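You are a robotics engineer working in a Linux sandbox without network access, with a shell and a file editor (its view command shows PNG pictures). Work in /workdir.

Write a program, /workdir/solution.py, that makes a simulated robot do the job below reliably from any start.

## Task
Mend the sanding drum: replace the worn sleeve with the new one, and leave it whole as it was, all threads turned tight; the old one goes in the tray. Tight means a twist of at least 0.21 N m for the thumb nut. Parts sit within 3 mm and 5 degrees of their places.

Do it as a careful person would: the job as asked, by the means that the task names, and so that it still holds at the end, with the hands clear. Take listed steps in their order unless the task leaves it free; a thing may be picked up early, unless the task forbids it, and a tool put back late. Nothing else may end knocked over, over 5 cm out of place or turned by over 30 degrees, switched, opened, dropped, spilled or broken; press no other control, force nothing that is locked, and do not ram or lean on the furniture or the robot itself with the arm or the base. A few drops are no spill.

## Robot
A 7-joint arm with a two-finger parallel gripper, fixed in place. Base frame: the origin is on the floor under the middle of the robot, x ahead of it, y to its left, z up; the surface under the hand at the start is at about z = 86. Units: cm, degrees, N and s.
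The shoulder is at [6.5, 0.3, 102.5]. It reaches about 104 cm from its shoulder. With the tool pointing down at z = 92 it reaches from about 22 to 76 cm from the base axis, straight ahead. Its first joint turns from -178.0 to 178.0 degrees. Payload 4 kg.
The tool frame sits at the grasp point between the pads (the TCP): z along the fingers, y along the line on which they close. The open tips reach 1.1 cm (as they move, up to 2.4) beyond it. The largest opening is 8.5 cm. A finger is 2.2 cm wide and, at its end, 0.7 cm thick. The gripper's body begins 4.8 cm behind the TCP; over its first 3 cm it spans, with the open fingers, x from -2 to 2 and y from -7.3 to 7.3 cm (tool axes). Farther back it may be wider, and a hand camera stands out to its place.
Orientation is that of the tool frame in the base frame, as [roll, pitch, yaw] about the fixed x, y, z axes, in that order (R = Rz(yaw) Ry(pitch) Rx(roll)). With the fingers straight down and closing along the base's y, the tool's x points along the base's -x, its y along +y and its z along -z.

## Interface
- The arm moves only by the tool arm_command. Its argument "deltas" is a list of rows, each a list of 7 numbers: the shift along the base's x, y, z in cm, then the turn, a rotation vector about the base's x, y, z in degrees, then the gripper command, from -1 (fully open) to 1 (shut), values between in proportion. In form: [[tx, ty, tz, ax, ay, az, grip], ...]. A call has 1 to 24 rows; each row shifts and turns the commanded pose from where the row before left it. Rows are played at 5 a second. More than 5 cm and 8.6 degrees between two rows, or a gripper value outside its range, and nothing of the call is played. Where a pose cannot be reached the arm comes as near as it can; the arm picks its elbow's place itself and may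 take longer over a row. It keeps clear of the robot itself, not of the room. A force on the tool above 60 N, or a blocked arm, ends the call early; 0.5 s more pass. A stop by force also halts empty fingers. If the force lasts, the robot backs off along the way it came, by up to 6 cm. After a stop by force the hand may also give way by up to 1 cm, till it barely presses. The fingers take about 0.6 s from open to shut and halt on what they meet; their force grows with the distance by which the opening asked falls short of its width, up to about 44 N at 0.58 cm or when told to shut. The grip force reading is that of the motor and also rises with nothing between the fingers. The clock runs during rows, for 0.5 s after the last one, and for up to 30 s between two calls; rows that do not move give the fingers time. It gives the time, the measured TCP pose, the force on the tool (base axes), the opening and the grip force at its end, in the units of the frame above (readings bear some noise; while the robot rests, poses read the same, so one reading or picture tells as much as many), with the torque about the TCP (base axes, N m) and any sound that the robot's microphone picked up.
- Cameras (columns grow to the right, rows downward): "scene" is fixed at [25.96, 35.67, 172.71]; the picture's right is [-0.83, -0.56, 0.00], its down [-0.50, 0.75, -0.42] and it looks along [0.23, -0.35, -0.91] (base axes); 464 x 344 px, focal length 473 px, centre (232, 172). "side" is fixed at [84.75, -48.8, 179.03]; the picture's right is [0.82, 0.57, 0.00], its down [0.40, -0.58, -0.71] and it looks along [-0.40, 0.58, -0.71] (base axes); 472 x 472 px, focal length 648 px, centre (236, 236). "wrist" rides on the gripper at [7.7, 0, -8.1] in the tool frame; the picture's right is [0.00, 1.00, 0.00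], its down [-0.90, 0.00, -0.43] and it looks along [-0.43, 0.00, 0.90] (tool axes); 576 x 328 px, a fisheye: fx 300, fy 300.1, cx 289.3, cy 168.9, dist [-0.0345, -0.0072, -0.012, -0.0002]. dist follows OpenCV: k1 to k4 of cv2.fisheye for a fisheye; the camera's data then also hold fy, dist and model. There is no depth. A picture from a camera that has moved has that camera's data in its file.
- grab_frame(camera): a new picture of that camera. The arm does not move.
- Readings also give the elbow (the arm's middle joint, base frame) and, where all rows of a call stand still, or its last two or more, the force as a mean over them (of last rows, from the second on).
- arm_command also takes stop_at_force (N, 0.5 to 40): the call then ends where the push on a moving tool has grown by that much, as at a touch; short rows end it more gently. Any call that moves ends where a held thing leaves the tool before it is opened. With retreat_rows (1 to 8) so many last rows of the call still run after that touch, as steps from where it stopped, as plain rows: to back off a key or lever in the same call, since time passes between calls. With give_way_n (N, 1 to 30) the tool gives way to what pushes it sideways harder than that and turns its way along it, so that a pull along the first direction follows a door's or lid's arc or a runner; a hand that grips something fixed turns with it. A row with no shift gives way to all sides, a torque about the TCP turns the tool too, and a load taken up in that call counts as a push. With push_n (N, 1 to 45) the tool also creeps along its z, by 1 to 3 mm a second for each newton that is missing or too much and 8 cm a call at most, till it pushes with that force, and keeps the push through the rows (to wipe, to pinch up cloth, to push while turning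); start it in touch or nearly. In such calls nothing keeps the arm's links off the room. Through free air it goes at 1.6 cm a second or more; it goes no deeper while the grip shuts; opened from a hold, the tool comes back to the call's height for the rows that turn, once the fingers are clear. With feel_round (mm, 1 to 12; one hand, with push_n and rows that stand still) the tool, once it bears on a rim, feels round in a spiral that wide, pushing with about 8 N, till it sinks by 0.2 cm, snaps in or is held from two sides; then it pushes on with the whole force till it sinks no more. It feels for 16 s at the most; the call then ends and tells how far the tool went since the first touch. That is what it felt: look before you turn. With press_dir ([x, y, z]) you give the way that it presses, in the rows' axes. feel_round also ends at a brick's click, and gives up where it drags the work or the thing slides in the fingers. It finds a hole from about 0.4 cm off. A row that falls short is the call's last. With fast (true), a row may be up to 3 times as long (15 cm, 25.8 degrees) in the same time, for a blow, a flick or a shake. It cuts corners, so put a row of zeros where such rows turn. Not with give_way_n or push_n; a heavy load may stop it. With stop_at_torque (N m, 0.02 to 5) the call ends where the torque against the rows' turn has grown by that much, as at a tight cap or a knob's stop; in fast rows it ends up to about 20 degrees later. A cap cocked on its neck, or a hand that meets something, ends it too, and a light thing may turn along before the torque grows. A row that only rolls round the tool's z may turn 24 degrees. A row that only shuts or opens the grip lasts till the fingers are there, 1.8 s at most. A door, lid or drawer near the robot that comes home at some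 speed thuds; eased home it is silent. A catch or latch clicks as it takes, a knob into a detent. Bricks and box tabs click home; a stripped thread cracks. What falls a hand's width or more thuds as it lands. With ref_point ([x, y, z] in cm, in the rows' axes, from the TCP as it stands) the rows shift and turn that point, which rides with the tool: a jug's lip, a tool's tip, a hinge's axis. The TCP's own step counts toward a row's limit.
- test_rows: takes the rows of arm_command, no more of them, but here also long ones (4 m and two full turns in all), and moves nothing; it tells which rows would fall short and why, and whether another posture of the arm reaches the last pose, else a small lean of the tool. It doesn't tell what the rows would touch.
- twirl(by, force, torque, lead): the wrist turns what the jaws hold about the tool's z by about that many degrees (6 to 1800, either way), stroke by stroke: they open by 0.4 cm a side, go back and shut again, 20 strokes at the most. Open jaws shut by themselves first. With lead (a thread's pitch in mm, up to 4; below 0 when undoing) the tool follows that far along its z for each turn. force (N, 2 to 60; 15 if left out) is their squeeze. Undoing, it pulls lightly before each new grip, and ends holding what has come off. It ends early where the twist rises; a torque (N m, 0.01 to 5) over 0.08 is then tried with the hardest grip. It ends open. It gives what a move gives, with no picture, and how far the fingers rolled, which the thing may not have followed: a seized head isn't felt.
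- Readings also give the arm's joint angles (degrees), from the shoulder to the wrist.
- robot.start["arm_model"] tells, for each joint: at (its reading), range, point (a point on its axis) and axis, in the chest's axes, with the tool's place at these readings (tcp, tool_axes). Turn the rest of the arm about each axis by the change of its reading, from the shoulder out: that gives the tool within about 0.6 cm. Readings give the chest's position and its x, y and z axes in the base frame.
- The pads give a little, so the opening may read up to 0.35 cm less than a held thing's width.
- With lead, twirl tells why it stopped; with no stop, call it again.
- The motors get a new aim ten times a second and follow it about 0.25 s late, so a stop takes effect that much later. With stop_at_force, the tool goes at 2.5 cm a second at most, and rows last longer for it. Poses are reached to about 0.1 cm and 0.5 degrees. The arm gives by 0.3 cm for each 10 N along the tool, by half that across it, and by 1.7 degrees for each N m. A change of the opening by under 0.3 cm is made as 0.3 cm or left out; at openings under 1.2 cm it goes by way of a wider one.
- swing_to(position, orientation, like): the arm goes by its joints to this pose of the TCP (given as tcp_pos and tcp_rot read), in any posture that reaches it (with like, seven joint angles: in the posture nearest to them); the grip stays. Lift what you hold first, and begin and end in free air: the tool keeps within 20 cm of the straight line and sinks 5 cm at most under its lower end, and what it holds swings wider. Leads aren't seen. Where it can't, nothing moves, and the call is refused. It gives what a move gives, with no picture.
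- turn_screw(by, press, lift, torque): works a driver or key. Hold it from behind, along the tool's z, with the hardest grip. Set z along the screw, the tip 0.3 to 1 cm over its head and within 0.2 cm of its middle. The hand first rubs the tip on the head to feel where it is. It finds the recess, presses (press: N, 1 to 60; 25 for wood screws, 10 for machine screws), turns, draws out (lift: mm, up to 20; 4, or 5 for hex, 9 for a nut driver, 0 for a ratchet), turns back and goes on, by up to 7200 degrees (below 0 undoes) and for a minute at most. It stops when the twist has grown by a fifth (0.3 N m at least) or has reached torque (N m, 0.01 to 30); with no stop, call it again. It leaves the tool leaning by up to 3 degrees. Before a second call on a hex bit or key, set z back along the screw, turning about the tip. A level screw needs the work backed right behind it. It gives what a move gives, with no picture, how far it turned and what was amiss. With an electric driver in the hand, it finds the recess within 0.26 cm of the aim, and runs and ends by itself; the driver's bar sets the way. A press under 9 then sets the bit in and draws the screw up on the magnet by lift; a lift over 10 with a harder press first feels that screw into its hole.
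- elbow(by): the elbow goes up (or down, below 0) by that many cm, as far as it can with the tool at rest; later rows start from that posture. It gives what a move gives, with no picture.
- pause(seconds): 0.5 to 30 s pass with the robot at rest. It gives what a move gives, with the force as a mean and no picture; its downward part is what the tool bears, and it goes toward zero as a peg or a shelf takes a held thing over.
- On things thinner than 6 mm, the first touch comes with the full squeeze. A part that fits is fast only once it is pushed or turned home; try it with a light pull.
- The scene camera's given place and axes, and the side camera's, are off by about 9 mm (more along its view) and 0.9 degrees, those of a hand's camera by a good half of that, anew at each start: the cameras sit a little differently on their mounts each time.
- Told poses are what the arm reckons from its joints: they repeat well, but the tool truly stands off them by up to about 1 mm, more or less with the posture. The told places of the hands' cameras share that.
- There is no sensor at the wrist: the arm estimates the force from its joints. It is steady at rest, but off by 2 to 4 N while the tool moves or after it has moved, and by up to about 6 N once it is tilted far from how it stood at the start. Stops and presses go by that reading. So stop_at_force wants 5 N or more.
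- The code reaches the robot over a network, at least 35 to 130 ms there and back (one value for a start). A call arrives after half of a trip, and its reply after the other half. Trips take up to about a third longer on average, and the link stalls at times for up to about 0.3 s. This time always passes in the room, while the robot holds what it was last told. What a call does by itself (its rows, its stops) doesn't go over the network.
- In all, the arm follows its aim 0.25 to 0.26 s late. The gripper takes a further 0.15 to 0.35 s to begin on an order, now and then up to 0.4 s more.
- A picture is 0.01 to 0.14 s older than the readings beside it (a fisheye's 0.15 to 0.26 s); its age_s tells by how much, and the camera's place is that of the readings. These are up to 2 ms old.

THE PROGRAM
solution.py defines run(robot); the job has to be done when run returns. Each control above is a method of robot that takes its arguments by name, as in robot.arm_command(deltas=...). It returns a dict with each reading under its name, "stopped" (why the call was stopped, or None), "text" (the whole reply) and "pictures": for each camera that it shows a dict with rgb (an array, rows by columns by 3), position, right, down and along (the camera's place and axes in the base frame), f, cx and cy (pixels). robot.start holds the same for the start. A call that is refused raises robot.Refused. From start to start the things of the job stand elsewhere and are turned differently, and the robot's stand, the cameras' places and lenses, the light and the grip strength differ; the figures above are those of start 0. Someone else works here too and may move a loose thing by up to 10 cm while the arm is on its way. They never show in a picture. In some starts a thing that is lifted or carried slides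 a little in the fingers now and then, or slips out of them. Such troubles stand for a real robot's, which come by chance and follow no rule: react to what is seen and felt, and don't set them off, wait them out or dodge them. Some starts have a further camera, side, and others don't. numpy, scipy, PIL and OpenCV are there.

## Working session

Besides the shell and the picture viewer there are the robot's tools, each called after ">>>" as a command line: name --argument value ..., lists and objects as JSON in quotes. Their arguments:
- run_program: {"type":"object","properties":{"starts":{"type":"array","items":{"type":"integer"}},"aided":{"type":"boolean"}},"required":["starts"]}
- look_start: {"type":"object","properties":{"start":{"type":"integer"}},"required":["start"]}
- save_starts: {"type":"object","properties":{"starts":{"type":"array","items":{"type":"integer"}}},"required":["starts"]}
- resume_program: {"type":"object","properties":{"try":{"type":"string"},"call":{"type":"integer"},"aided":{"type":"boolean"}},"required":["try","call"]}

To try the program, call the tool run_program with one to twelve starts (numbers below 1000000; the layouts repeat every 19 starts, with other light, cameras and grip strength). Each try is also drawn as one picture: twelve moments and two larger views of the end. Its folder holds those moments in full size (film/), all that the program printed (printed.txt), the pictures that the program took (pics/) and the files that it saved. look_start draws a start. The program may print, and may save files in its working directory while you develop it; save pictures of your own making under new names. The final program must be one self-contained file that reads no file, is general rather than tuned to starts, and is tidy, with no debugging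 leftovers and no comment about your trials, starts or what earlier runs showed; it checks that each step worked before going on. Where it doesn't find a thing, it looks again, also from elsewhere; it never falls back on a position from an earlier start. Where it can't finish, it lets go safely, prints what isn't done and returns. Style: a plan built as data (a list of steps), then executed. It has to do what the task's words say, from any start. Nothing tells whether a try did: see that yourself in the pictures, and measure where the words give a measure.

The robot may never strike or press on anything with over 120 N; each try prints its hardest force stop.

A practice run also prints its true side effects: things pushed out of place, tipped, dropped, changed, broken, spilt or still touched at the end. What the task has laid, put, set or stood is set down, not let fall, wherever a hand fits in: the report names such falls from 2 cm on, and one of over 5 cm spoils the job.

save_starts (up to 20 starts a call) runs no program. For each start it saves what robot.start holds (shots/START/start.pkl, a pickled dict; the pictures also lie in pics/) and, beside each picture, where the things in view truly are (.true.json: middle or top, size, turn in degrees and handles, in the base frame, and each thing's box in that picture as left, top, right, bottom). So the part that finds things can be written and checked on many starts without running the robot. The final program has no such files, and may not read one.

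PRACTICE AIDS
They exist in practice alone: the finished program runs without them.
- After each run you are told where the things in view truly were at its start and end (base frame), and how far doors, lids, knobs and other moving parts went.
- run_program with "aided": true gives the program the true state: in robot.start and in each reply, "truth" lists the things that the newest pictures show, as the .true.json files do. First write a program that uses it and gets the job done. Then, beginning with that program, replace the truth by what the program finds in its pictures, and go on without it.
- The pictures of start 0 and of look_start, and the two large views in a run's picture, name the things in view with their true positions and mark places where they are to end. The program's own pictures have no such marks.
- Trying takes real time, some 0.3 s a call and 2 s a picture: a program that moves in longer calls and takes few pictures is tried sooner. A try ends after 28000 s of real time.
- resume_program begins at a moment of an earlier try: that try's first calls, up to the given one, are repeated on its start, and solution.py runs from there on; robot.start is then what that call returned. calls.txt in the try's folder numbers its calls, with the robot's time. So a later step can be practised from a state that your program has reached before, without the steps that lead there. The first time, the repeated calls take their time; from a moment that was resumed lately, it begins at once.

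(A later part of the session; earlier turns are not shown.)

View /workdir/dev/t.png

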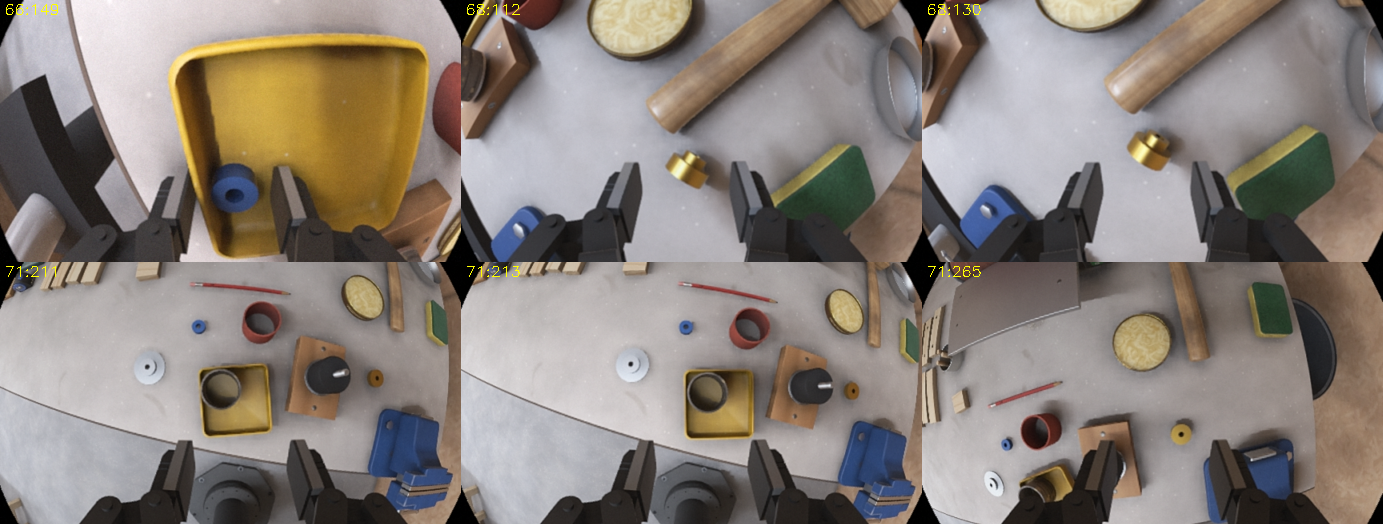

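```bash
cd /workdir && ls && wc -l src/*.py && cat src/a_parts.py
```

```text
build.sh
dev
old
pics
runs
shots
solution.py
src
start0
  145 src/a_parts.py
  468 src/b_vision.py
  222 src/c_arm.py
  803 src/d_job.py
 1638 total
"""Mend the sanding drum: swap its worn sleeve for the new one and put it together again.

The job is the list PLAN at the end of this file. Every step looks with the hand camera, acts,
and checks its result. Lengths are in cm, angles in degrees, forces in N, twists in N m.
"""
from contextlib import suppress
from dataclasses import dataclass

import cv2
import numpy as np
from scipy import ndimage
from scipy.optimize import least_squares
from scipy.spatial.transform import Rotation

# ------------------------------------------------------------------------------------ the things

UP = np.array([0.0, 0.0, 1.0])
LEVEL = np.eye(3)[:2]
BENCH = 86.0
BLOCK_TOP = BENCH + 2.8
DRUM_TOP = BENCH + 9.0
SPINDLE_TOP = BENCH + 12.45
TRAY_SIDE, TRAY_RIM, TRAY_FLOOR = 10.5, BENCH + 2.5, BENCH + 0.4
THREAD_START = SPINDLE_TOP - 0.3
THREAD_PITCH = 0.125
TIGHT = 0.21


class Trouble(Exception):
    """An attempt at a step did not work out."""


def unit(v):
    return v / (np.linalg.norm(v, axis=-1, keepdims=True) + 1e-12)


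def bearing(degrees):
    return np.array([np.cos(np.radians(degrees)), np.sin(np.radians(degrees)), 0.0])


def apart(a, b):
    """The level distance between places."""
    return np.linalg.norm(np.asarray(a)[..., :2] - np.asarray(b)[:2], axis=-1)


def wrapped(degrees, middle=0.0):
    """The same angle, within half a turn of `middle`."""
    return middle + (degrees - middle + 180) % 360 - 180


@dataclass
class Pose:
    """Where a part is: the middle of its foot, and the direction from foot to top."""
    foot: np.ndarray
    axis: np.ndarray

    @property
    def tilt(self):
        return np.degrees(np.arccos(np.clip(self.axis[2], -1, 1)))

    @property
    def stands(self):
        return self.tilt < 20

    def pitch(self, heading):
        """How far the top leans over toward this heading."""
        return np.degrees(np.arctan2(self.axis @ bearing(heading), self.axis[2]))


def upright(xy, z):
    return Pose(np.array([xy[0], xy[1], z], float), UP)


@dataclass(frozen=True)
class Part:
    """A turned part: a stack of cylinders with a bore through it."""
    name: str
    tiers: tuple    # (radius, from, to) of each cylinder, measured from the foot
    bore: float     # radius of the hole
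    colour: str
    rests: tuple    # the tilts at which it can lie on a level floor
    seat: float     # height of the foot when the part is in place on the drum
    tips: float     # how far above the foot the fingertips end in a grip
    squeeze: float  # how much narrower than the part the fingers are told to close

    @property
    def height(self):
        return self.tiers[-1][2]

    @property
    def radius(self):
        return max(self.tiers)[0]

    @property
    def width(self):
        """The diameter by which it is gripped while it stands upright."""
        return 2 * self.tiers[-1][0]

    @property
    def plain(self):
        """Whether it is a plain tube, which has no top of its own."""
        return len(self.tiers) == 1

    @property
    def leans(self):
        """Some tilts at which it may lean on something."""
        return (25, 55) if self.plain else (20, 40, 65, 115, 140, 160)

    def middle(self, pose):
        return pose.foot + pose.axis * self.height / 2

    def lowest(self, pose):
        slant = np.linalg.norm(pose.axis[:2])
        return pose.foot[2] + min(at * pose.axis[2] - r * slant for r, *ends in self.tiers for at in ends)

    def resting(self, xy, floor, tilt=0, heading=0):
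        """Its pose on a floor with its middle over xy, and its top tilted toward `heading`."""
        axis = np.cos(np.radians(tilt)) * UP + np.sin(np.radians(tilt)) * bearing(heading)
        foot = np.array([xy[0], xy[1], 0]) - axis * self.height / 2
        return Pose(foot + (floor - self.lowest(Pose(foot, axis))) * UP, axis)

    def readings(self, pose):
        """The ways to read a pose, since a plain tube may be taken either way up."""
        ways = [pose, Pose(pose.foot + self.height * pose.axis, -pose.axis)] if self.plain else [pose]
        return [way for way in ways if way.stands] or ways


NUT = Part("thumb nut", ((0.9, 0, 0.7), (1.57, 0.7, 1.9)), 0.42, "brass", (0, 44, 90, 180), BENCH + 11.4, 0.3, 1.0)
COLLAR = Part("blue collar", ((1.1, 0, 1.1),), 0.43, "blue", (0, 90), BENCH + 10.3, 0.2, 1.0)
PLATE = Part("pressure plate", ((2.8, 0, 0.4), (1.4, 0.4, 1.3)), 0.42, "steel", (0, 180), DRUM_TOP, 0.6, 1.0)
WORN = Part("worn sleeve", ((2.74, 0, 5.0),), 2.5, "mottled", (0, 90), BENCH + 4.0, 3.1, 0.45)
NEW = Part("new sleeve", ((2.74, 0, 5.0),), 2.5, "red", (0, 90), BENCH + 4.0, 3.1, 0.45)


@dataclass
class Tray:
    middle: np.ndarray
    heading: float

    def depth(self, places):
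        """How far inside the tray's outer wall these places lie; below zero outside it."""
        sides = np.array([bearing(self.heading), bearing(self.heading + 90)])[:, :2]
        return TRAY_SIDE / 2 - abs((np.asarray(places)[..., :2] - self.middle) @ sides.T).max(-1)
```

```bash
cd /workdir && cat src/b_vision.py
```

```text
# ---------------------------------------------------------------------------------------- seeing

# Ranges of hue, saturation and log brightness, each taken against the grey of the bench.
COLOURS = {
    "red": ((-20, 32), (0.25, 9), (-9, 9)),
    "brass": ((57, 115), (0.1, 9), (-9, 9)),
    "yellow": ((66, 100), (0.27, 9), (-1.2, 9)),
    "blue": ((170, 270), (0.14, 9), (-9, 9)),
    "mottled": ((12, 90), (0.025, 0.5), (-9, -0.12)),
    "steel": ((-60, 300), (0, 0.22), (-1.3, 9)),
}
GLOSSY = ("brass", "steel")  # these may also glare white


class View:
    """One picture of the hand's fisheye camera.

    `mount` corrects the camera's told place and axes; `fingers` are points on each finger, which hide the bench.
    """

    def __init__(self, picture, mount, fingers):
        self.picture = picture
        self.rgb = picture["rgb"].astype(np.float32)
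        self.focal = np.array([picture["f"], picture.get("fy", picture["f"])])
        self.middle = np.array([picture["cx"], picture["cy"]])
        self.lens = [*np.asarray(picture["dist"])[::-1], 1.0]
        self.remount(mount)
        self.open = np.ones(self.rgb.shape[:2], np.uint8)
        for finger in fingers:
            cv2.fillConvexPoly(self.open, cv2.convexHull(self.project(finger).astype(np.int32)), 0)
        smooth = cv2.GaussianBlur(self.rgb, (0, 0), 0.8)
        self.log = np.log(smooth + 8)
        dx, dy = (cv2.Sobel(self.log, cv2.CV_32F, *d, scale=1 / 8) for d in ((1, 0), (0, 1)))
        self.slope = np.sqrt((dx * dx + dy * dy).mean(2))
        twice = ((dx + 1j * dy) ** 2).mean(2) / (self.slope ** 2 + 0.012 ** 2)
        self.grain = np.dstack([twice.real, twice.imag]).astype(np.float32)
        tint = self.log[..., [0, 2]] - self.log[..., [1]]
        grey = (np.linalg.norm(tint, axis=2) < 0.3) & (smooth.min(2) > 90)
        if grey.sum() < 500:
            grey = smooth.min(2) >= np.median(smooth.min(2))
        self.tint = tint - np.median(tint[grey], axis=0)
        self.light = self.log[..., 1] - np.median(self.log[..., 1][grey])
        self.washed = ndimage.minimum_filter(smooth.min(2), 3) > 243  # too bright to show anything
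        self.masks = {}

    def remount(self, mount):
        told = np.column_stack([self.picture[k] for k in ("right", "down", "along")])
        self.eye = np.asarray(self.picture["position"]) + told @ mount[:3]
        self.axes = told @ Rotation.from_rotvec(mount[3:], degrees=True).as_matrix()

    def project(self, points):
        q = (points - self.eye) @ self.axes
        off = np.hypot(q[..., 0], q[..., 1]) + 1e-9
        angle = np.minimum(np.arctan2(off, q[..., 2]), 1.25)
        bent = angle * np.polyval(self.lens, angle * angle)
        return q[..., :2] * (bent / off)[..., None] * self.focal + self.middle

    def ground(self, pixels, z):
        """Where the rays of these pixels meet the level z."""
        m = (np.asarray(pixels, float) - self.middle) / self.focal
        angles = np.linspace(0, 1.25, 500)
        angle = np.interp(np.linalg.norm(m, axis=-1), angles * np.polyval(self.lens, angles ** 2), angles)
        ray = np.concatenate([unit(m) * np.sin(angle)[..., None], np.cos(angle)[..., None]], -1) @ self.axes.T
        return self.eye + ray * ((z - self.eye[2]) / np.minimum(ray[..., 2], -0.05))[..., None]

    def inside(self, pixels):
        size = np.array(self.rgb.shape[1::-1])
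        lit = np.linalg.norm((pixels - self.middle) / self.focal, axis=-1) < 0.92
        return lit & np.all((pixels > 2) & (pixels < size - 3), axis=-1)

    def read(self, image, pixels, smooth=cv2.INTER_LINEAR):
        """The image's values at these pixels, zero outside it."""
        flat = pixels.reshape(-1, 2).astype(np.float32)
        rows = np.resize(flat, (len(flat) // 1000 + 1, 1000, 2))
        values = cv2.remap(np.asarray(image, np.float32), rows, None, smooth)
        return values.reshape(-1, *image.shape[2:])[:len(flat)].reshape(pixels.shape[:-1] + image.shape[2:])

    def shows(self, colour):
        """Which pixels have this colour, with the light's cast taken out."""
        if colour not in self.masks:
            red, blue = self.tint[..., 0], self.tint[..., 1]
            measures = (np.degrees(np.arctan2(-blue, red)) + 60) % 360 - 60, np.hypot(red, blue), self.light
            mask = np.all([(m >= low) & (m <= high) for m, (low, high) in zip(measures, COLOURS[colour])], axis=0)
            if colour in GLOSSY:
                mask |= (self.rgb.min(2) > 200) & ((self.light > 0.12) | (self.rgb.max(2) > 245))
            if colour == "mottled":
                detail = abs(self.light - cv2.GaussianBlur(self.light, (0, 0), 1.5))
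                mask |= (measures[1] < 0.06) & (self.light < -0.05)
                mask &= cv2.GaussianBlur(np.minimum(detail, 0.03), (0, 0), 2.5) > 0.011
            self.masks[colour] = (mask & self.open).astype(np.float32)
        return self.masks[colour]


def circle(pose, radius, level, count):
    """Points round a part's axis, with the outward direction at each."""
    first = unit(np.cross(pose.axis, [0.0, 1.0, 0.0] if abs(pose.axis[2]) > 0.5 else UP))
    turn = np.linspace(0, 2 * np.pi, count, endpoint=False)[:, None]
    out = np.cos(turn) * first + np.sin(turn) * np.cross(pose.axis, first)
    return pose.foot + level * pose.axis + radius * out, out


def hidden(part, pose, points, eye):
    """Which points the part itself hides from the eye."""
    steps = np.arange(0.08, 2 * part.radius + part.height / 2, 0.1)[:, None]
    path = points[:, None] - pose.foot + steps * unit(eye - points)[:, None]
    level = path @ pose.axis
    off = np.linalg.norm(path - level[..., None] * pose.axis, axis=2)
    return np.any([(off < r - 0.02) & (off > part.bore + 0.02) & (level > low + 0.02) & (level < high - 0.02)
                   for r, low, high in part.tiers], axis=(0, 2))


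def outline(part, pose, eye):
    """The part's edges as seen from the eye: points, and the direction of the edge at each."""
    facing = (eye - pose.foot) @ pose.axis > part.height / 2
    rims = [(r, level) for r, low, high in part.tiers for level in (low, high)]
    points, along = [], []
    for radius, level in rims + [(part.bore, part.height if facing else 0.0)]:
        rim, out = circle(pose, radius, level, 60 if radius > 0.5 else 40)
        if part.bore < radius < part.radius and abs(unit(eye - pose.foot) @ pose.axis) > 0.7:
            shows = (out * (eye - rim)).sum(1) > 0  # a boss's far edge is lost against the face behind it
            rim, out = rim[shows], out[shows]
        points.append(rim)
        along.append(np.cross(pose.axis, out))
    sideways = eye - pose.foot - ((eye - pose.foot) @ pose.axis) * pose.axis
    for radius, low, high in part.tiers:
        cos = radius / np.linalg.norm(sideways)
        if cos < 0.8 and high - low > 1:
            levels = np.arange(low + 0.3, high - 0.2, 0.25)[:, None]
            for sin in np.array([-1, 1]) * np.sqrt(1 - cos * cos):
                out = cos * unit(sideways) + sin * np.cross(pose.axis, unit(sideways))
                points.append(pose.foot + radius * out + levels * pose.axis)
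                along.append(np.tile(pose.axis, (len(levels), 1)))
    points, along = np.vstack(points), np.vstack(along)
    seen = ~hidden(part, pose, points, eye)
    return points[seen], along[seen]


def across(view, points, along):
    """The points' pixels, and the direction across the edge at each."""
    pixels = view.project(points)
    run = unit(view.project(points + 0.02 * along) - pixels)
    return pixels, run[..., ::-1] * [1, -1]


def edge_match(view, pixels, normals):
    """For each pixel: 1 where the picture has an edge that runs as expected, about 0 on plain ground."""
    twice = np.stack([normals[..., 0] ** 2 - normals[..., 1] ** 2, 2 * normals[..., 0] * normals[..., 1]], -1)
    return (view.read(view.grain, pixels) * twice).sum(-1)


def trace(view, points, along, reach):
    """Looks across each expected edge for the real one. Gives which were found, where, and the normals."""
    pixels, normals = across(view, points, along)
    steps = np.arange(-reach - 1.5, reach + 1.6, 0.25)
    lines = view.read(view.rgb, pixels[:, None] + steps[:, None] * normals[:, None], cv2.INTER_CUBIC)
    rise = np.linalg.norm(ndimage.gaussian_filter1d(lines, 3, axis=1, order=1, mode="nearest"), axis=2)
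    before, here, after = rise[:, :-2], rise[:, 1:-1], rise[:, 2:]
    steps = steps[1:-1]
    crests = here * (here > before) * (here >= after) * (abs(steps) <= reach) * np.exp(-1.5 * (steps / reach) ** 2)
    best = (np.arange(len(pixels)), crests.argmax(1))
    bend = np.minimum(before[best] - 2 * here[best] + after[best], -1e-9)
    shift = steps[best[1]] + 0.125 * (before[best] - after[best]) / bend
    pixels = pixels + shift[:, None] * normals
    found = (crests[best] > 0.4) & view.inside(pixels) & (view.read(view.washed, pixels) < 0.5)
    return found, pixels[found], normals[found]


def fit(view, part, pose, shifts, turns=(), reaches=(4, 2.5, 1.5, 1.5)):
    """Moves the pose along `shifts` and about `turns` till the part's edges lie on the picture's."""
    shifts, turns = np.reshape(shifts, (-1, 3)), np.reshape(turns, (-1, 3))
    for reach in reaches:
        points, along = outline(part, pose, view.eye)
        found, pixels, normals = trace(view, points, along, reach)
        if found.sum() < 15:
            break
        pivot = pose.foot + part.height * pose.axis

        def moved(x, these):
            return Rotation.from_rotvec(x[len(shifts):] @ turns).apply(these - pivot) + pivot + x[:len(shifts)] @ shifts

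        def misfit(x):
            return np.append(((view.project(moved(x, points[found])) - pixels) * normals).sum(1), 0.5 * x)

        x = least_squares(misfit, np.zeros(len(shifts) + len(turns)), loss="cauchy", f_scale=reach / 4).x
        foot, top = moved(x, np.array([pose.foot, pose.foot + pose.axis]))
        pose = Pose(foot, top - foot)
    return pose


def skin(part, pose, eye, hollow):
    """Points on the part's surface that the eye sees."""
    rings = [(r, low + share * (high - low)) for r, low, high in part.tiers for share in (0.3, 0.7)]
    if part.bore < 1:
        rings += [(r, level) for outer, *levels in part.tiers for r in (0.65, outer - 0.2) for level in levels]
    elif hollow:
        rings += [(part.bore, level) for _, level in rings]
    points = np.vstack([circle(pose, r, level, 24)[0] for r, level in rings])
    return points[~hidden(part, pose, points, eye)]


def edge_likeness(view, part, pose, hollow=True):
    """How well the picture's edges agree with the part in this pose: up to 1."""
    points, along = outline(part, pose, view.eye)
    pixels, normals = across(view, points, along)
    if len(pixels) < 20 or view.inside(pixels).mean() < 0.8:
        return 0.0
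    match, weight = edge_match(view, pixels, normals), 1 - 0.75 * view.read(view.washed, pixels)
    off = np.linalg.norm(np.cross(points - pose.foot, pose.axis), axis=1)

    def mean(chosen):
        return np.average(match[chosen], weights=weight[chosen])

    outer = mean(off > part.bore + 0.01)
    radii = [r for r, _, _ in part.tiers]
    if abs(pose.axis[2]) > 0.9 and (hollow or part.bore > 1):
        radii.append(part.bore)
    rims = [mean(on) for on in (abs(off - r) < 0.01 for r in radii) if on.sum() > 20]
    return (outer + min(outer, *rims)) / 2 if rims else outer


def likeness(view, part, pose, hollow=True):
    """The likeness of its edges, but 0 if the colour is wrong."""
    coloured = view.shows(part.colour)
    surface = view.project(skin(part, pose, view.eye, hollow))
    in_sight = view.read(view.open, surface).sum()
    if in_sight < max(10, len(surface) / 2) or view.read(coloured, surface).sum() < 0.55 * in_sight:
        return 0.0
    facing = Pose(part.middle(pose), unit(view.eye - pose.foot))
    around = circle(facing, np.hypot(part.radius, part.height / 2) + 0.3, 0, 36)[0]
    if part is COLLAR and view.read(coloured, view.project(around)).mean() > 0.6:
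        return 0.0
    return edge_likeness(view, part, pose, hollow)


def tilted_likeness(view, part, pose):
    """A lying part's shadow may pass for its edges, so it also counts how much of its silhouette has its colour."""
    silhouette = np.zeros_like(view.open)
    for radius, *levels in part.tiers:
        rims = view.project(np.vstack([circle(pose, radius, level, 24)[0] for level in levels]))
        cv2.fillConvexPoly(silhouette, cv2.convexHull(np.round(rims).astype(np.int32)), 1)
    coloured = view.shows(part.colour)[(silhouette & view.open) > 0]
    lack = 0 if part is WORN else max(0.9 - coloured.sum() / max(coloured.size, 1), 0)
    return likeness(view, part, pose) - 0.04 - 0.5 * lack


def level_grid(centre, reach, step, z):
    line = np.arange(-reach, reach + step / 2, step)
    x, y = np.meshgrid(centre[0] + line, centre[1] + line, indexing="ij")
    return np.dstack([x, y, np.full_like(x, z)])


def peaks(score, grid, least, count):
    """The places of the highest peaks of a score on a grid."""
    cells = np.argwhere((score == ndimage.maximum_filter(score, 9)) & (score > least))
    return [grid[i, j, :2] for i, j in sorted(cells, key=lambda cell: -score[tuple(cell)])[:count]]


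def ring_places(view, rings, centre, reach, count):
    """The places near `centre` that look most like level circles (radius, z) about one upright axis."""
    step = 0.1
    total = 0
    for radius, z in rings:
        border = round(radius / step) + 3
        grid = level_grid(centre, round(reach / step) * step + border * step, step, z)
        flat = cv2.GaussianBlur(view.read(view.log, view.project(grid)), (0, 0), 0.7)
        dx, dy = (cv2.Sobel(flat, cv2.CV_32F, *d, scale=1 / 8) for d in ((1, 0), (0, 1)))
        twice = ((dx + 1j * dy) ** 2).mean(2) / ((dx * dx + dy * dy).mean(2) + 0.015 ** 2)
        offsets = np.arange(-border, border + 1)
        spoke = offsets[None, :] + 1j * offsets[:, None]
        weight = np.exp(-0.5 * ((abs(spoke) - radius / step) / 0.8) ** 2)
        kernel = weight / weight.sum() * np.exp(2j * np.angle(spoke))
        score = cv2.filter2D(twice.real, -1, kernel.real) + cv2.filter2D(twice.imag, -1, kernel.imag)
        inner = np.s_[border:-border, border:-border]
        total = total + score[inner] * view.inside(view.project(grid[inner]))
    return peaks(total, grid[inner], 0.15 * len(rings), count)


def patch_places(view, part, floor, centre, reach, count):
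    """The places near `centre` where a patch of the part's colour and size stands out."""
    step, size = 0.2, np.sqrt(part.radius * (part.radius + 2 * part.height / np.pi) / 2)
    grid = level_grid(centre, reach + 3 * size, step, floor + min(part.radius, part.height))
    pixels = view.project(grid)
    flat = view.read(view.shows(part.colour), pixels) * view.inside(pixels)
    score = ndimage.gaussian_filter(flat, 0.6 * size / step) - ndimage.gaussian_filter(flat, 1.6 * size / step)
    return peaks(score * (apart(grid, centre) < reach + size), grid, 0.18, count)


def tilted_near(view, part, xy, floor, tilt):
    """The few poses at this tilt near xy whose edges and colour agree best with the picture, as (match, pose)."""
    shifts = level_grid((0, 0), 0.49 * part.radius, 0.07 * part.radius, 0).reshape(-1, 1, 3)
    found = []
    for heading in np.linspace(0, 180 if part.plain and tilt == 90 else 360, 24, endpoint=False):
        pose = part.resting(xy, floor, tilt, heading)
        points, along = outline(part, pose, view.eye)
        pixels, normals = across(view, points[::2], along[::2])
        steps = view.project(pose.foot + shifts) - view.project(pose.foot)
        coloured = view.read(view.shows(part.colour), 0.8 * pixels + 0.2 * pixels.mean(0) + steps)
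        scores = (edge_match(view, pixels + steps, normals) + 0.5 * coloured).mean(1)
        found.append((scores.max(), Pose(pose.foot + shifts[scores.argmax(), 0], pose.axis)))
    return sorted(found, key=lambda f: -f[0])[:3]


def rests_near(view, part, floor, centre, reach, tilts):
    """The poses on this floor near `centre` that are most like the part at these tilts, as (score, pose)."""
    count = 6 if reach > 3 else 2
    radius, low, high = max(part.tiers)
    flat = []
    for tilt in {0, 180} & set(tilts):
        rings = [(radius, floor + (part.height - low if tilt else high)), (part.bore, floor + part.height)]
        flat += [part.resting(xy, floor, tilt) for xy in ring_places(view, rings, centre, reach, count)]
    tilted = []
    for tilt in set(tilts) - {0, 180}:
        if part.colour == "steel":
            places = [part.middle(pose) for pose in flat if pose.stands][:count // 2]
        else:
            places = patch_places(view, part, floor, centre, reach, count // 2) + [centre[:2]] * (reach < 3)
        tilted += [found for xy in places for found in tilted_near(view, part, xy, floor, tilt)]
    flat = [fit(view, part, start, LEVEL, reaches=(2.5, 1.5, 1.5)) for start in flat]
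    tilted = [fit(view, part, start, LEVEL, [UP]) for _, start in sorted(tilted, key=lambda f: -f[0])[:4 * count]]
    return ([(likeness(view, part, pose), pose) for pose in flat]
            + [(tilted_likeness(view, part, pose), pose) for pose in tilted])


def likeliest(found, least):
    return max((f for f in found if f[0] > least), key=lambda f: f[0], default=None)


def spot(view, part, floor, centre, reach, tilts=(0,)):
    """The part resting on this floor near `centre` at one of these tilts, as (score, pose), or None."""
    return likeliest(rests_near(view, part, floor, centre, reach, tilts), 0.4)


def spot_roughly(view, part, floor, centre, reach):
    """Like `spot`, for a camera that may be nearer or farther than it is told; the pose is the apparent one."""
    starts = [found for off in np.arange(-2.4, 2.5, 0.6)
              for found in rests_near(view, part, floor + off, centre, reach, (0,))]
    poses = [fit(view, part, pose, np.eye(3)) for _, pose in sorted(starts, key=lambda f: -f[0])[:3]]
    return likeliest([(likeness(view, part, pose), pose) for pose in poses], 0.4)


def fitted_freely(view, part, starts):
    """The best of these (score, pose), each fitted anew at any height and tilt."""
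    best = [start for _, start in sorted(starts, key=lambda f: -f[0])[:6]]
    poses = [fit(view, part, start, np.eye(3), circle(start, 1, 0, 4)[1][:2]) for start in best]
    return [(tilted_likeness(view, part, pose) - 0.04, pose) for pose in poses]


def propped_near(view, part, centre, reach):
    """The poses near `centre` that are most like the part leaning on or lying on top of something."""
    starts = rests_near(view, part, BENCH, centre, reach, part.rests + part.leans)
    for floor in (BENCH + 1.4, BLOCK_TOP):
        starts += rests_near(view, part, floor, centre, reach, {0, 180} & set(part.rests))
    return [(score, pose) for score, pose in fitted_freely(view, part, starts)
            if BENCH - 0.05 * np.linalg.norm(view.eye - pose.foot) < part.lowest(pose) < BLOCK_TOP + 1.5]


def caught_on_spindle(view, part, axis):
    """The poses that are most like a sleeve that hangs over the spindle without having gone onto the drum."""
    starts = [found for tilt in (0, 15, 30, 45)
              for found in rests_near(view, part, DRUM_TOP - tilt / 15, axis, 2.5, (tilt,))]
    return [(score, pose) for score, pose in fitted_freely(view, part, starts)
            if np.linalg.norm(part.middle(pose) - [*axis, DRUM_TOP + 2]) < part.radius]


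def calibrate(views, poses):
    """From views of the seated nut all round: the camera's true mounting, and the drum's axis."""
    top = NUT.seat + NUT.height
    rims = []
    for view, pose in zip(views, poses):
        for index, radius in enumerate((NUT.radius, NUT.bore)):
            points, out = circle(pose, radius, NUT.height, 60)
            rims.append((view, index, trace(view, points, np.cross(UP, out), 2.5)[1]))

    def misfit(x):
        for view in views:
            view.remount(x[:6])
        gaps = [np.linalg.norm(view.ground(pixels, top)[:, :2] - x[6:8], axis=1) - x[8 + index]
                for view, index, pixels in rims]
        return np.concatenate([*gaps, 0.1 * x[:6]])

    guess = [0] * 6 + [*np.mean([pose.foot[:2] for pose in poses], axis=0), NUT.radius, NUT.bore]
    x = least_squares(misfit, guess, loss="soft_l1", f_scale=0.03).x
    return x[:6], x[6:8], np.median(abs(misfit(x)))


def bare_bench(view, centre):
    """Which pixels show bare bench: plain grey ground that is joined to the ground round `centre`.

    Also which show a wide white stretch cut off from it: the floor, which other views may not tell from the bench.
    """
    plain = (ndimage.maximum_filter(view.slope, 3) < 0.035) & (np.linalg.norm(view.tint, axis=2) < 0.17)
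    plain = plain & (view.light > -1.0) & view.open
    drum = np.vstack([circle(upright(centre, z), PLATE.radius + 0.4, 0, 24)[0] for z in (BENCH, DRUM_TOP + 1.5)])
    cv2.fillConvexPoly(plain, cv2.convexHull(view.project(drum).astype(np.int32)), 0)
    patches, count = ndimage.label(plain)
    ring = view.project(np.vstack([circle(upright(centre, BENCH), r, 0, 90)[0] for r in (8, 10, 12, 14)]))
    hits = view.read(patches, ring[view.inside(ring)], cv2.INTER_NEAREST).astype(int)
    keep = np.bincount(hits, minlength=count + 1) >= 12
    white = np.bincount(patches[view.washed], minlength=count + 1) > patches.size / 10
    keep[0] = white[0] = False
    return ndimage.binary_dilation(keep[patches], iterations=2), (white & ~keep & keep.any())[patches]


class Relief:
    """The most that anything on the bench can be high: a ray that reaches bare bench passed through air."""
    STEP, REACH = 0.5, 42.0
    LEVELS = np.array([0, 0.8, 1.6, 2.4, 3.2, 4, 5, 6, 7, 8, 10, 12, 14, 17])

    def __init__(self, centre):
        self.centre = np.array(centre[:2])
        self.grid = level_grid(centre, self.REACH, self.STEP, BENCH)
        self.air = np.zeros((len(self.LEVELS), *self.grid.shape[:2]), bool)
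        self.bare = self.air[0]  # where the newest picture shows bare bench
        self.times_bare = np.zeros(self.bare.shape, int)
        self.floor = np.zeros_like(self.bare)

    def add(self, view):
        bare, floor = bare_bench(view, self.centre)
        layers = [view.project(self.grid + level * UP) for level in self.LEVELS]
        air = np.array([view.inside(pixels) & (view.read(bare, pixels) > 0.99) for pixels in layers])
        self.air, self.bare = self.air | air, air[0]
        self.times_bare += self.bare
        self.floor |= view.read(floor, layers[0]) > 0.5

    def was_bare(self, xy, radius):
        """Whether most of the bench round xy has been seen bare at some time."""
        near = self.air[0][apart(self.grid, xy) < radius]
        return 2 * near.sum() > near.size

    def off_bench(self):
        """Where the bench has ended, as far as it has been seen."""
        patches, _ = ndimage.label(ndimage.binary_opening(self.times_bare > 2, iterations=2))
        top = np.argwhere(patches == np.bincount(patches.ravel())[1:].argmax() + 1)[:, ::-1].astype(np.int32)
        hull = cv2.fillConvexPoly(np.zeros(patches.shape, np.uint8), cv2.convexHull(top), 1)
        return ~ndimage.binary_erosion(hull, iterations=2) | ndimage.binary_dilation(self.floor, iterations=6)

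    def gap(self, heights, shoulder):
        """The gap between the arm and the bench, but for where something bulky at the brink may reach over it."""
        off, to_arm = self.off_bench(), apart(self.grid, shoulder)
        brink = tuple(ndimage.distance_transform_edt(off, return_distances=False, return_indices=True))
        bulky = ndimage.binary_opening((heights > BENCH + 6) & ~off, iterations=2)
        return off & (to_arm < to_arm[brink]) & ~ndimage.maximum_filter(bulky, 15)[brink]

    def heights(self):
        """Things stand on the bench, so each ends under the lowest air above its place."""
        return BENCH + np.where(self.air.any(0), self.LEVELS[self.air.argmax(0)], self.LEVELS[-1])

    def overhung(self):
        """Where something may hang over the bench, since no ray has passed through the air up there."""
        return (np.maximum.accumulate(self.air) & ~self.air)[(self.LEVELS > 7) & (self.LEVELS < 15)].any(0)


def spot_tray(view, centre, reach):
    """The yellow tray near `centre`, or None."""
    step = 0.15
    grid = level_grid(centre, reach + TRAY_SIDE, step, TRAY_RIM - 0.3)
    pixels = view.project(grid)
    yellow = (view.read(view.shows("yellow"), pixels) > 0.5) & view.inside(pixels)
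    patches, count = ndimage.label(ndimage.binary_opening(ndimage.binary_closing(yellow, iterations=1)))
    for label in np.flatnonzero(np.bincount(patches.ravel())[1:] * step ** 2 > 25) + 1:
        cells = np.argwhere(patches == label).astype(np.float32)
        middle, sides, heading = cv2.minAreaRect(cells)
        filled = cv2.contourArea(cv2.convexHull(cells)) / (sides[0] * sides[1])
        if filled > 0.88 and np.all(abs(np.array(sides) * step - TRAY_SIDE - 0.3) < 1.2):
            return Tray(grid[0, 0, :2] + np.array(middle) * step, heading)
    return None
```

```bash
cd /workdir && cat src/c_arm.py
```

```text
# --------------------------------------------------------------------------------------- the arm

OPEN = 8.5
TRAVEL = SPINDLE_TOP + 6.8  # at this height whatever the hand holds clears the spindle
GIVE = 0.03                 # how far the arm gives along the tool for each newton
ELBOW_LOW = BENCH + 38      # an elbow below this is raised, to keep the upper arm off tall things


def attitude(heading, lean):
    """The tool pointing down with its camera toward `heading`; `lean` swings the fingers toward that side."""
    return Rotation.from_euler("ZYX", [heading, -lean, 180], degrees=True)


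def tip_reach(gap):
    """How far the fingertips stand beyond the TCP; they swing on their links as they close."""
    return np.sqrt(5.715 ** 2 - (gap / 2 - 0.55) ** 2) - 3.25


def hand_shape(gap):
    """Points on the outside of the fingers, the gripper's body, the wrist and the camera, in tool axes."""
    half, tip = gap / 2, tip_reach(gap)
    finger = [(x, half + out, tip - back) for x in (0, 1.1) for out, back in ((0, 0), (0.7, 0), (1.1, 1), (1.5, 2))]
    knuckle = max(6.2, half + 3.1)
    body = [(1.6, half + 2.7, tip - 4), (0, half + 2.7, tip - 4), (2, max(5.5, half + 3.1), -4.8), (2, 3.5, -4.8),
            (2, 0, -4.8), (2, knuckle, -6.3), (0, knuckle, -6.3), (2, knuckle, -7.8), (4, 3.5, -7.8)]
    wrist = [(4 if z > -13 else 4.7) * bearing(turn) + z * UP for turn in (0, 45, 90) for z in np.arange(-7.8, -33, -3)]
    camera = [(x, y, -6.3) for x in (6, 8, 10) for y in (-2, 0, 2)]
    mirrored = [(sx * x, sy * y, z) for x, y, z in finger + body + wrist for sx in (-1, 1) for sy in (-1, 1)]
    return np.array(mirrored + camera)


def grip_place(part, pose, heading, lean):
    """Where the TCP has to be for the pads to take the part, with the fingertips clear of what it rests on."""
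    if pose.stands:
        anchor, lowest = pose.foot + (part.tips + 0.7) * UP, pose.foot[2] + part.tips
    else:
        anchor, lowest = pose.foot + np.mean(max(part.tiers)[1:]) * pose.axis, part.lowest(pose) + 0.2
    fingers = attitude(heading, lean).apply(UP)
    tips = anchor + 0.7 * fingers
    tips[2] = max(tips[2], lowest + 1.1 * abs(np.sin(np.radians(lean))))
    return tips - tip_reach(part.width if pose.stands else 2 * part.radius) * fingers


class Arm:
    """Moves to absolute poses. Keeps the newest reading, and `aim`, the pose that the robot is told to hold."""

    def __init__(self, robot):
        self.robot = robot
        self.mount = np.zeros(6)
        self.took(robot.start)
        self.asked_gap = self.gap
        model, chest = robot.start["arm_model"], np.array(robot.start["chest position"])
        joints = np.array(model["point"])
        self.shoulder = chest + [*joints[0, :2], joints[1, 2]]
        self.upper, self.fore = np.linalg.norm(joints[[3, 5]] - joints[[1, 3]], axis=1)
        self.hand = np.linalg.norm(model["tcp"] - joints[5])

    def took(self, reply):
        self.reply = reply
        self.place = np.array(reply["tcp_pos"], float)
        self.turn = Rotation.from_euler("xyz", reply["tcp_rot"], degrees=True)
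        self.gap, self.grip_force = reply["finger_gap"], reply["gripper_force"]
        self.aim = self.place, self.turn
        return reply

    @property
    def heading(self):
        """Counted on from the arm's own direction, as far as the wrist is wound."""
        return wrapped(self.aim[1].as_euler("ZYX", degrees=True)[0],
                       self.azimuth(self.place) + self.reply["joint angles"][6])

    @property
    def lean(self):
        return -self.aim[1].as_euler("ZYX", degrees=True)[1]

    @property
    def grips(self):
        return self.grip_force > 2

    def azimuth(self, place):
        return np.degrees(np.arctan2(place[1] - self.shoulder[1], place[0] - self.shoulder[0]))

    def reaches(self, place, fingers):
        """Whether the arm, elbow up, gets there with the fingers pointing that way and room left in its joints."""
        wrist = place - self.hand * fingers - self.shoulder
        span = np.linalg.norm(wrist)
        if not 0.45 < span / (self.upper + self.fore) < 0.985:
            return False
        dip = np.arccos((self.fore ** 2 + span ** 2 - self.upper ** 2) / (2 * self.fore * span))
        rise = np.arcsin(wrist[2] / span) - dip
        forearm = np.cos(rise) * unit(wrist * [1, 1, 0]) + np.sin(rise) * UP
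        return forearm @ fingers > np.cos(np.radians(110))

    def gets_down_to(self, place, fingers):
        return self.reaches(place, fingers) and self.reaches(np.array([*place[:2], TRAVEL]), fingers)

    def play(self, rows, **options):
        """Plays rows of (shift, turn) with the present grip; gives why it stopped, or None."""
        grip = float(np.clip(1 - 2 * self.asked_gap / OPEN, -1, 1))
        for first in range(0, len(rows), 24):
            chunk = np.array(rows[first:first + 24], float)
            (start, turn), shift = self.aim, chunk[:, :3].sum(0)
            reply = self.took(self.robot.arm_command(deltas=[[*row, grip] for row in chunk.tolist()], **options))
            if reply["stopped"]:
                if "line" in reply["stopped"] and np.allclose(chunk[:, 3:], 0):
                    self.aim = start + unit(shift) * (unit(shift) @ (self.place - start)), self.turn
                return reply["stopped"]
            if "out of reach" in reply["text"]:
                return "out of reach"
            for row in chunk:
                turn = Rotation.from_rotvec(row[3:], degrees=True) * turn
            if (turn * self.turn.inv()).magnitude() > np.radians(2):
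                turn = self.turn
            if "push_n" in options:
                self.aim = self.place - GIVE * options["push_n"] * UP, turn
            else:
                self.aim = start + shift, turn
        return None

    def move(self, place, heading=None, lean=0, pace=3.0, **options):
        """Goes in a straight line, `pace` cm a row, then rests. Gives why it stopped, or None."""
        start, turn = self.aim
        here = np.array([self.heading, self.lean])
        there = here if heading is None else np.array([heading, lean])
        skew = (turn * attitude(*here).inv()).as_rotvec(degrees=True)
        lengths = np.linalg.norm(place - start) / pace, np.linalg.norm(there - here) / 6, np.linalg.norm(skew) / 2
        shares = np.linspace(0, 1, int(max(lengths)) + 2)
        turns = [turn if heading is None else
                 Rotation.from_rotvec((1 - share) * skew, degrees=True) * attitude(*here + share * (there - here))
                 for share in shares]
        rows = [[*(place - start) * shares[1], *(b * a.inv()).as_rotvec(degrees=True)]
                for a, b in zip(turns, turns[1:])]
        return self.play(rows + [[0] * 6] * 2, **options)

    def glide(self, place, heading, lean):
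        """A long move. Where the hand leans far the elbow sinks, so it goes in legs and raises it between them."""
        here, there = np.array([*self.aim[0], self.heading, self.lean]), np.array([*place, heading, lean])
        legs = 1 if max(lean, self.lean) < 30 else int(max(abs(there - here) / [8, 8, 8, 25, 15])) + 1
        for pose in np.linspace(here, there, legs + 1)[1:]:
            stopped = self.move(pose[:3], *pose[3:])
            if stopped:
                return stopped
            if self.reply["elbow"][2] < ELBOW_LOW:
                self.took(self.robot.elbow(by=20))
        return None

    def go(self, place, heading=None, lean=0, pace=3.0):
        """A move through free air, which has to arrive."""
        self.check_arrival(place, self.move(place, heading, lean, pace))

    def check_arrival(self, place, stopped):
        miss = np.linalg.norm(self.place - place)
        if miss > 0.3:
            self.aim = self.place, self.aim[1]
        if stopped or miss > 0.8:
            raise Trouble(f"the arm did not arrive ({stopped or 'it fell short'})")

    def go_exactly(self, place, heading, lean):
        """The joints stick on small shifts, so the last stretch is repeated from above till it ends on the spot."""
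        self.go(place, heading, lean, pace=1.5)
        for _ in range(6):
            if apart(self.place, place) < 0.045:
                return
            back, down = [*0.7 * (place - self.place)[:2], 0.5, 0, 0, 0], [0, 0, -0.25, 0, 0, 0]
            stopped = self.play([back, [0] * 6, down, down, [0] * 6])
            if stopped:
                raise Trouble(f"the arm did not arrive ({stopped})")

    def roll(self, heading, place=None, step=24, **options):
        """Turns the upright tool about its own axis, on its way to `place`. Gives why it stopped, or None."""
        start, turn = self.aim
        count = max(int(np.ceil(abs(heading - self.heading) / step)), 1)
        square = [0, 0, 0, *(attitude(self.heading, 0) * turn.inv()).as_rotvec(degrees=True)]
        row = np.array([*(np.zeros(3) if place is None else place - start), 0, 0, heading - self.heading]) / count
        return self.play([square] + [row] * count + [[0] * 6] * 2, **options)

    def at_height(self, z):
        return np.array([*self.aim[0][:2], z])

    def lower(self, z, force=8, pace=0.5):
        """Straight down to z, or till something bears. Gives whether something did."""
        goal, touched_at = self.at_height(z), None
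        while stopped := self.move(goal, pace=pace, stop_at_force=force):
            if "force" not in stopped:
                raise Trouble(f"the arm did not arrive ({stopped})")
            if touched_at is not None and touched_at - self.place[2] < 0.2:
                return True
            touched_at, pace = self.place[2], min(pace, 0.2)
        return self.place[2] > z + (0.35 if touched_at is None else 0.15)

    def rise(self, z, pace=2.0):
        """Goes up to z; at the end of its reach the hand draws in toward the shoulder on the way."""
        if self.aim[0][2] < z - 0.2:
            goal = self.at_height(z)
            stopped = self.move(goal, pace=pace)
            if stopped == "out of reach":
                goal -= 4 * bearing(self.azimuth(goal))
                stopped = self.move(goal, pace=pace)
            self.check_arrival(goal, stopped)

    def fingers(self, gap):
        if gap != self.asked_gap:
            self.asked_gap = gap
            self.play([[0] * 6] * 3)

    def swing(self, place, heading, lean):
        """Goes there by the joints, into the posture with the elbow up and the wrist unwound."""
        azimuth = self.azimuth(place)
        self.took(self.robot.swing_to(
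            position=[float(v) for v in place],
            orientation=[float(v) for v in attitude(heading, lean).as_euler("xyz", degrees=True)],
            like=[float(azimuth), 20, 0, 70, 0, 70, float(heading - azimuth)]))
        self.aim = place, attitude(heading, lean)

    def look(self):
        shape = hand_shape(self.gap)
        fingers = [self.place + self.turn.apply(shape[(shape[:, 2] > -6) & (side * shape[:, 1] > 0)])
                   for side in (-1, 1)]
        self.view = View(self.robot.grab_frame(camera="wrist")["pictures"]["wrist"], self.mount, fingers)
        return self.view
```

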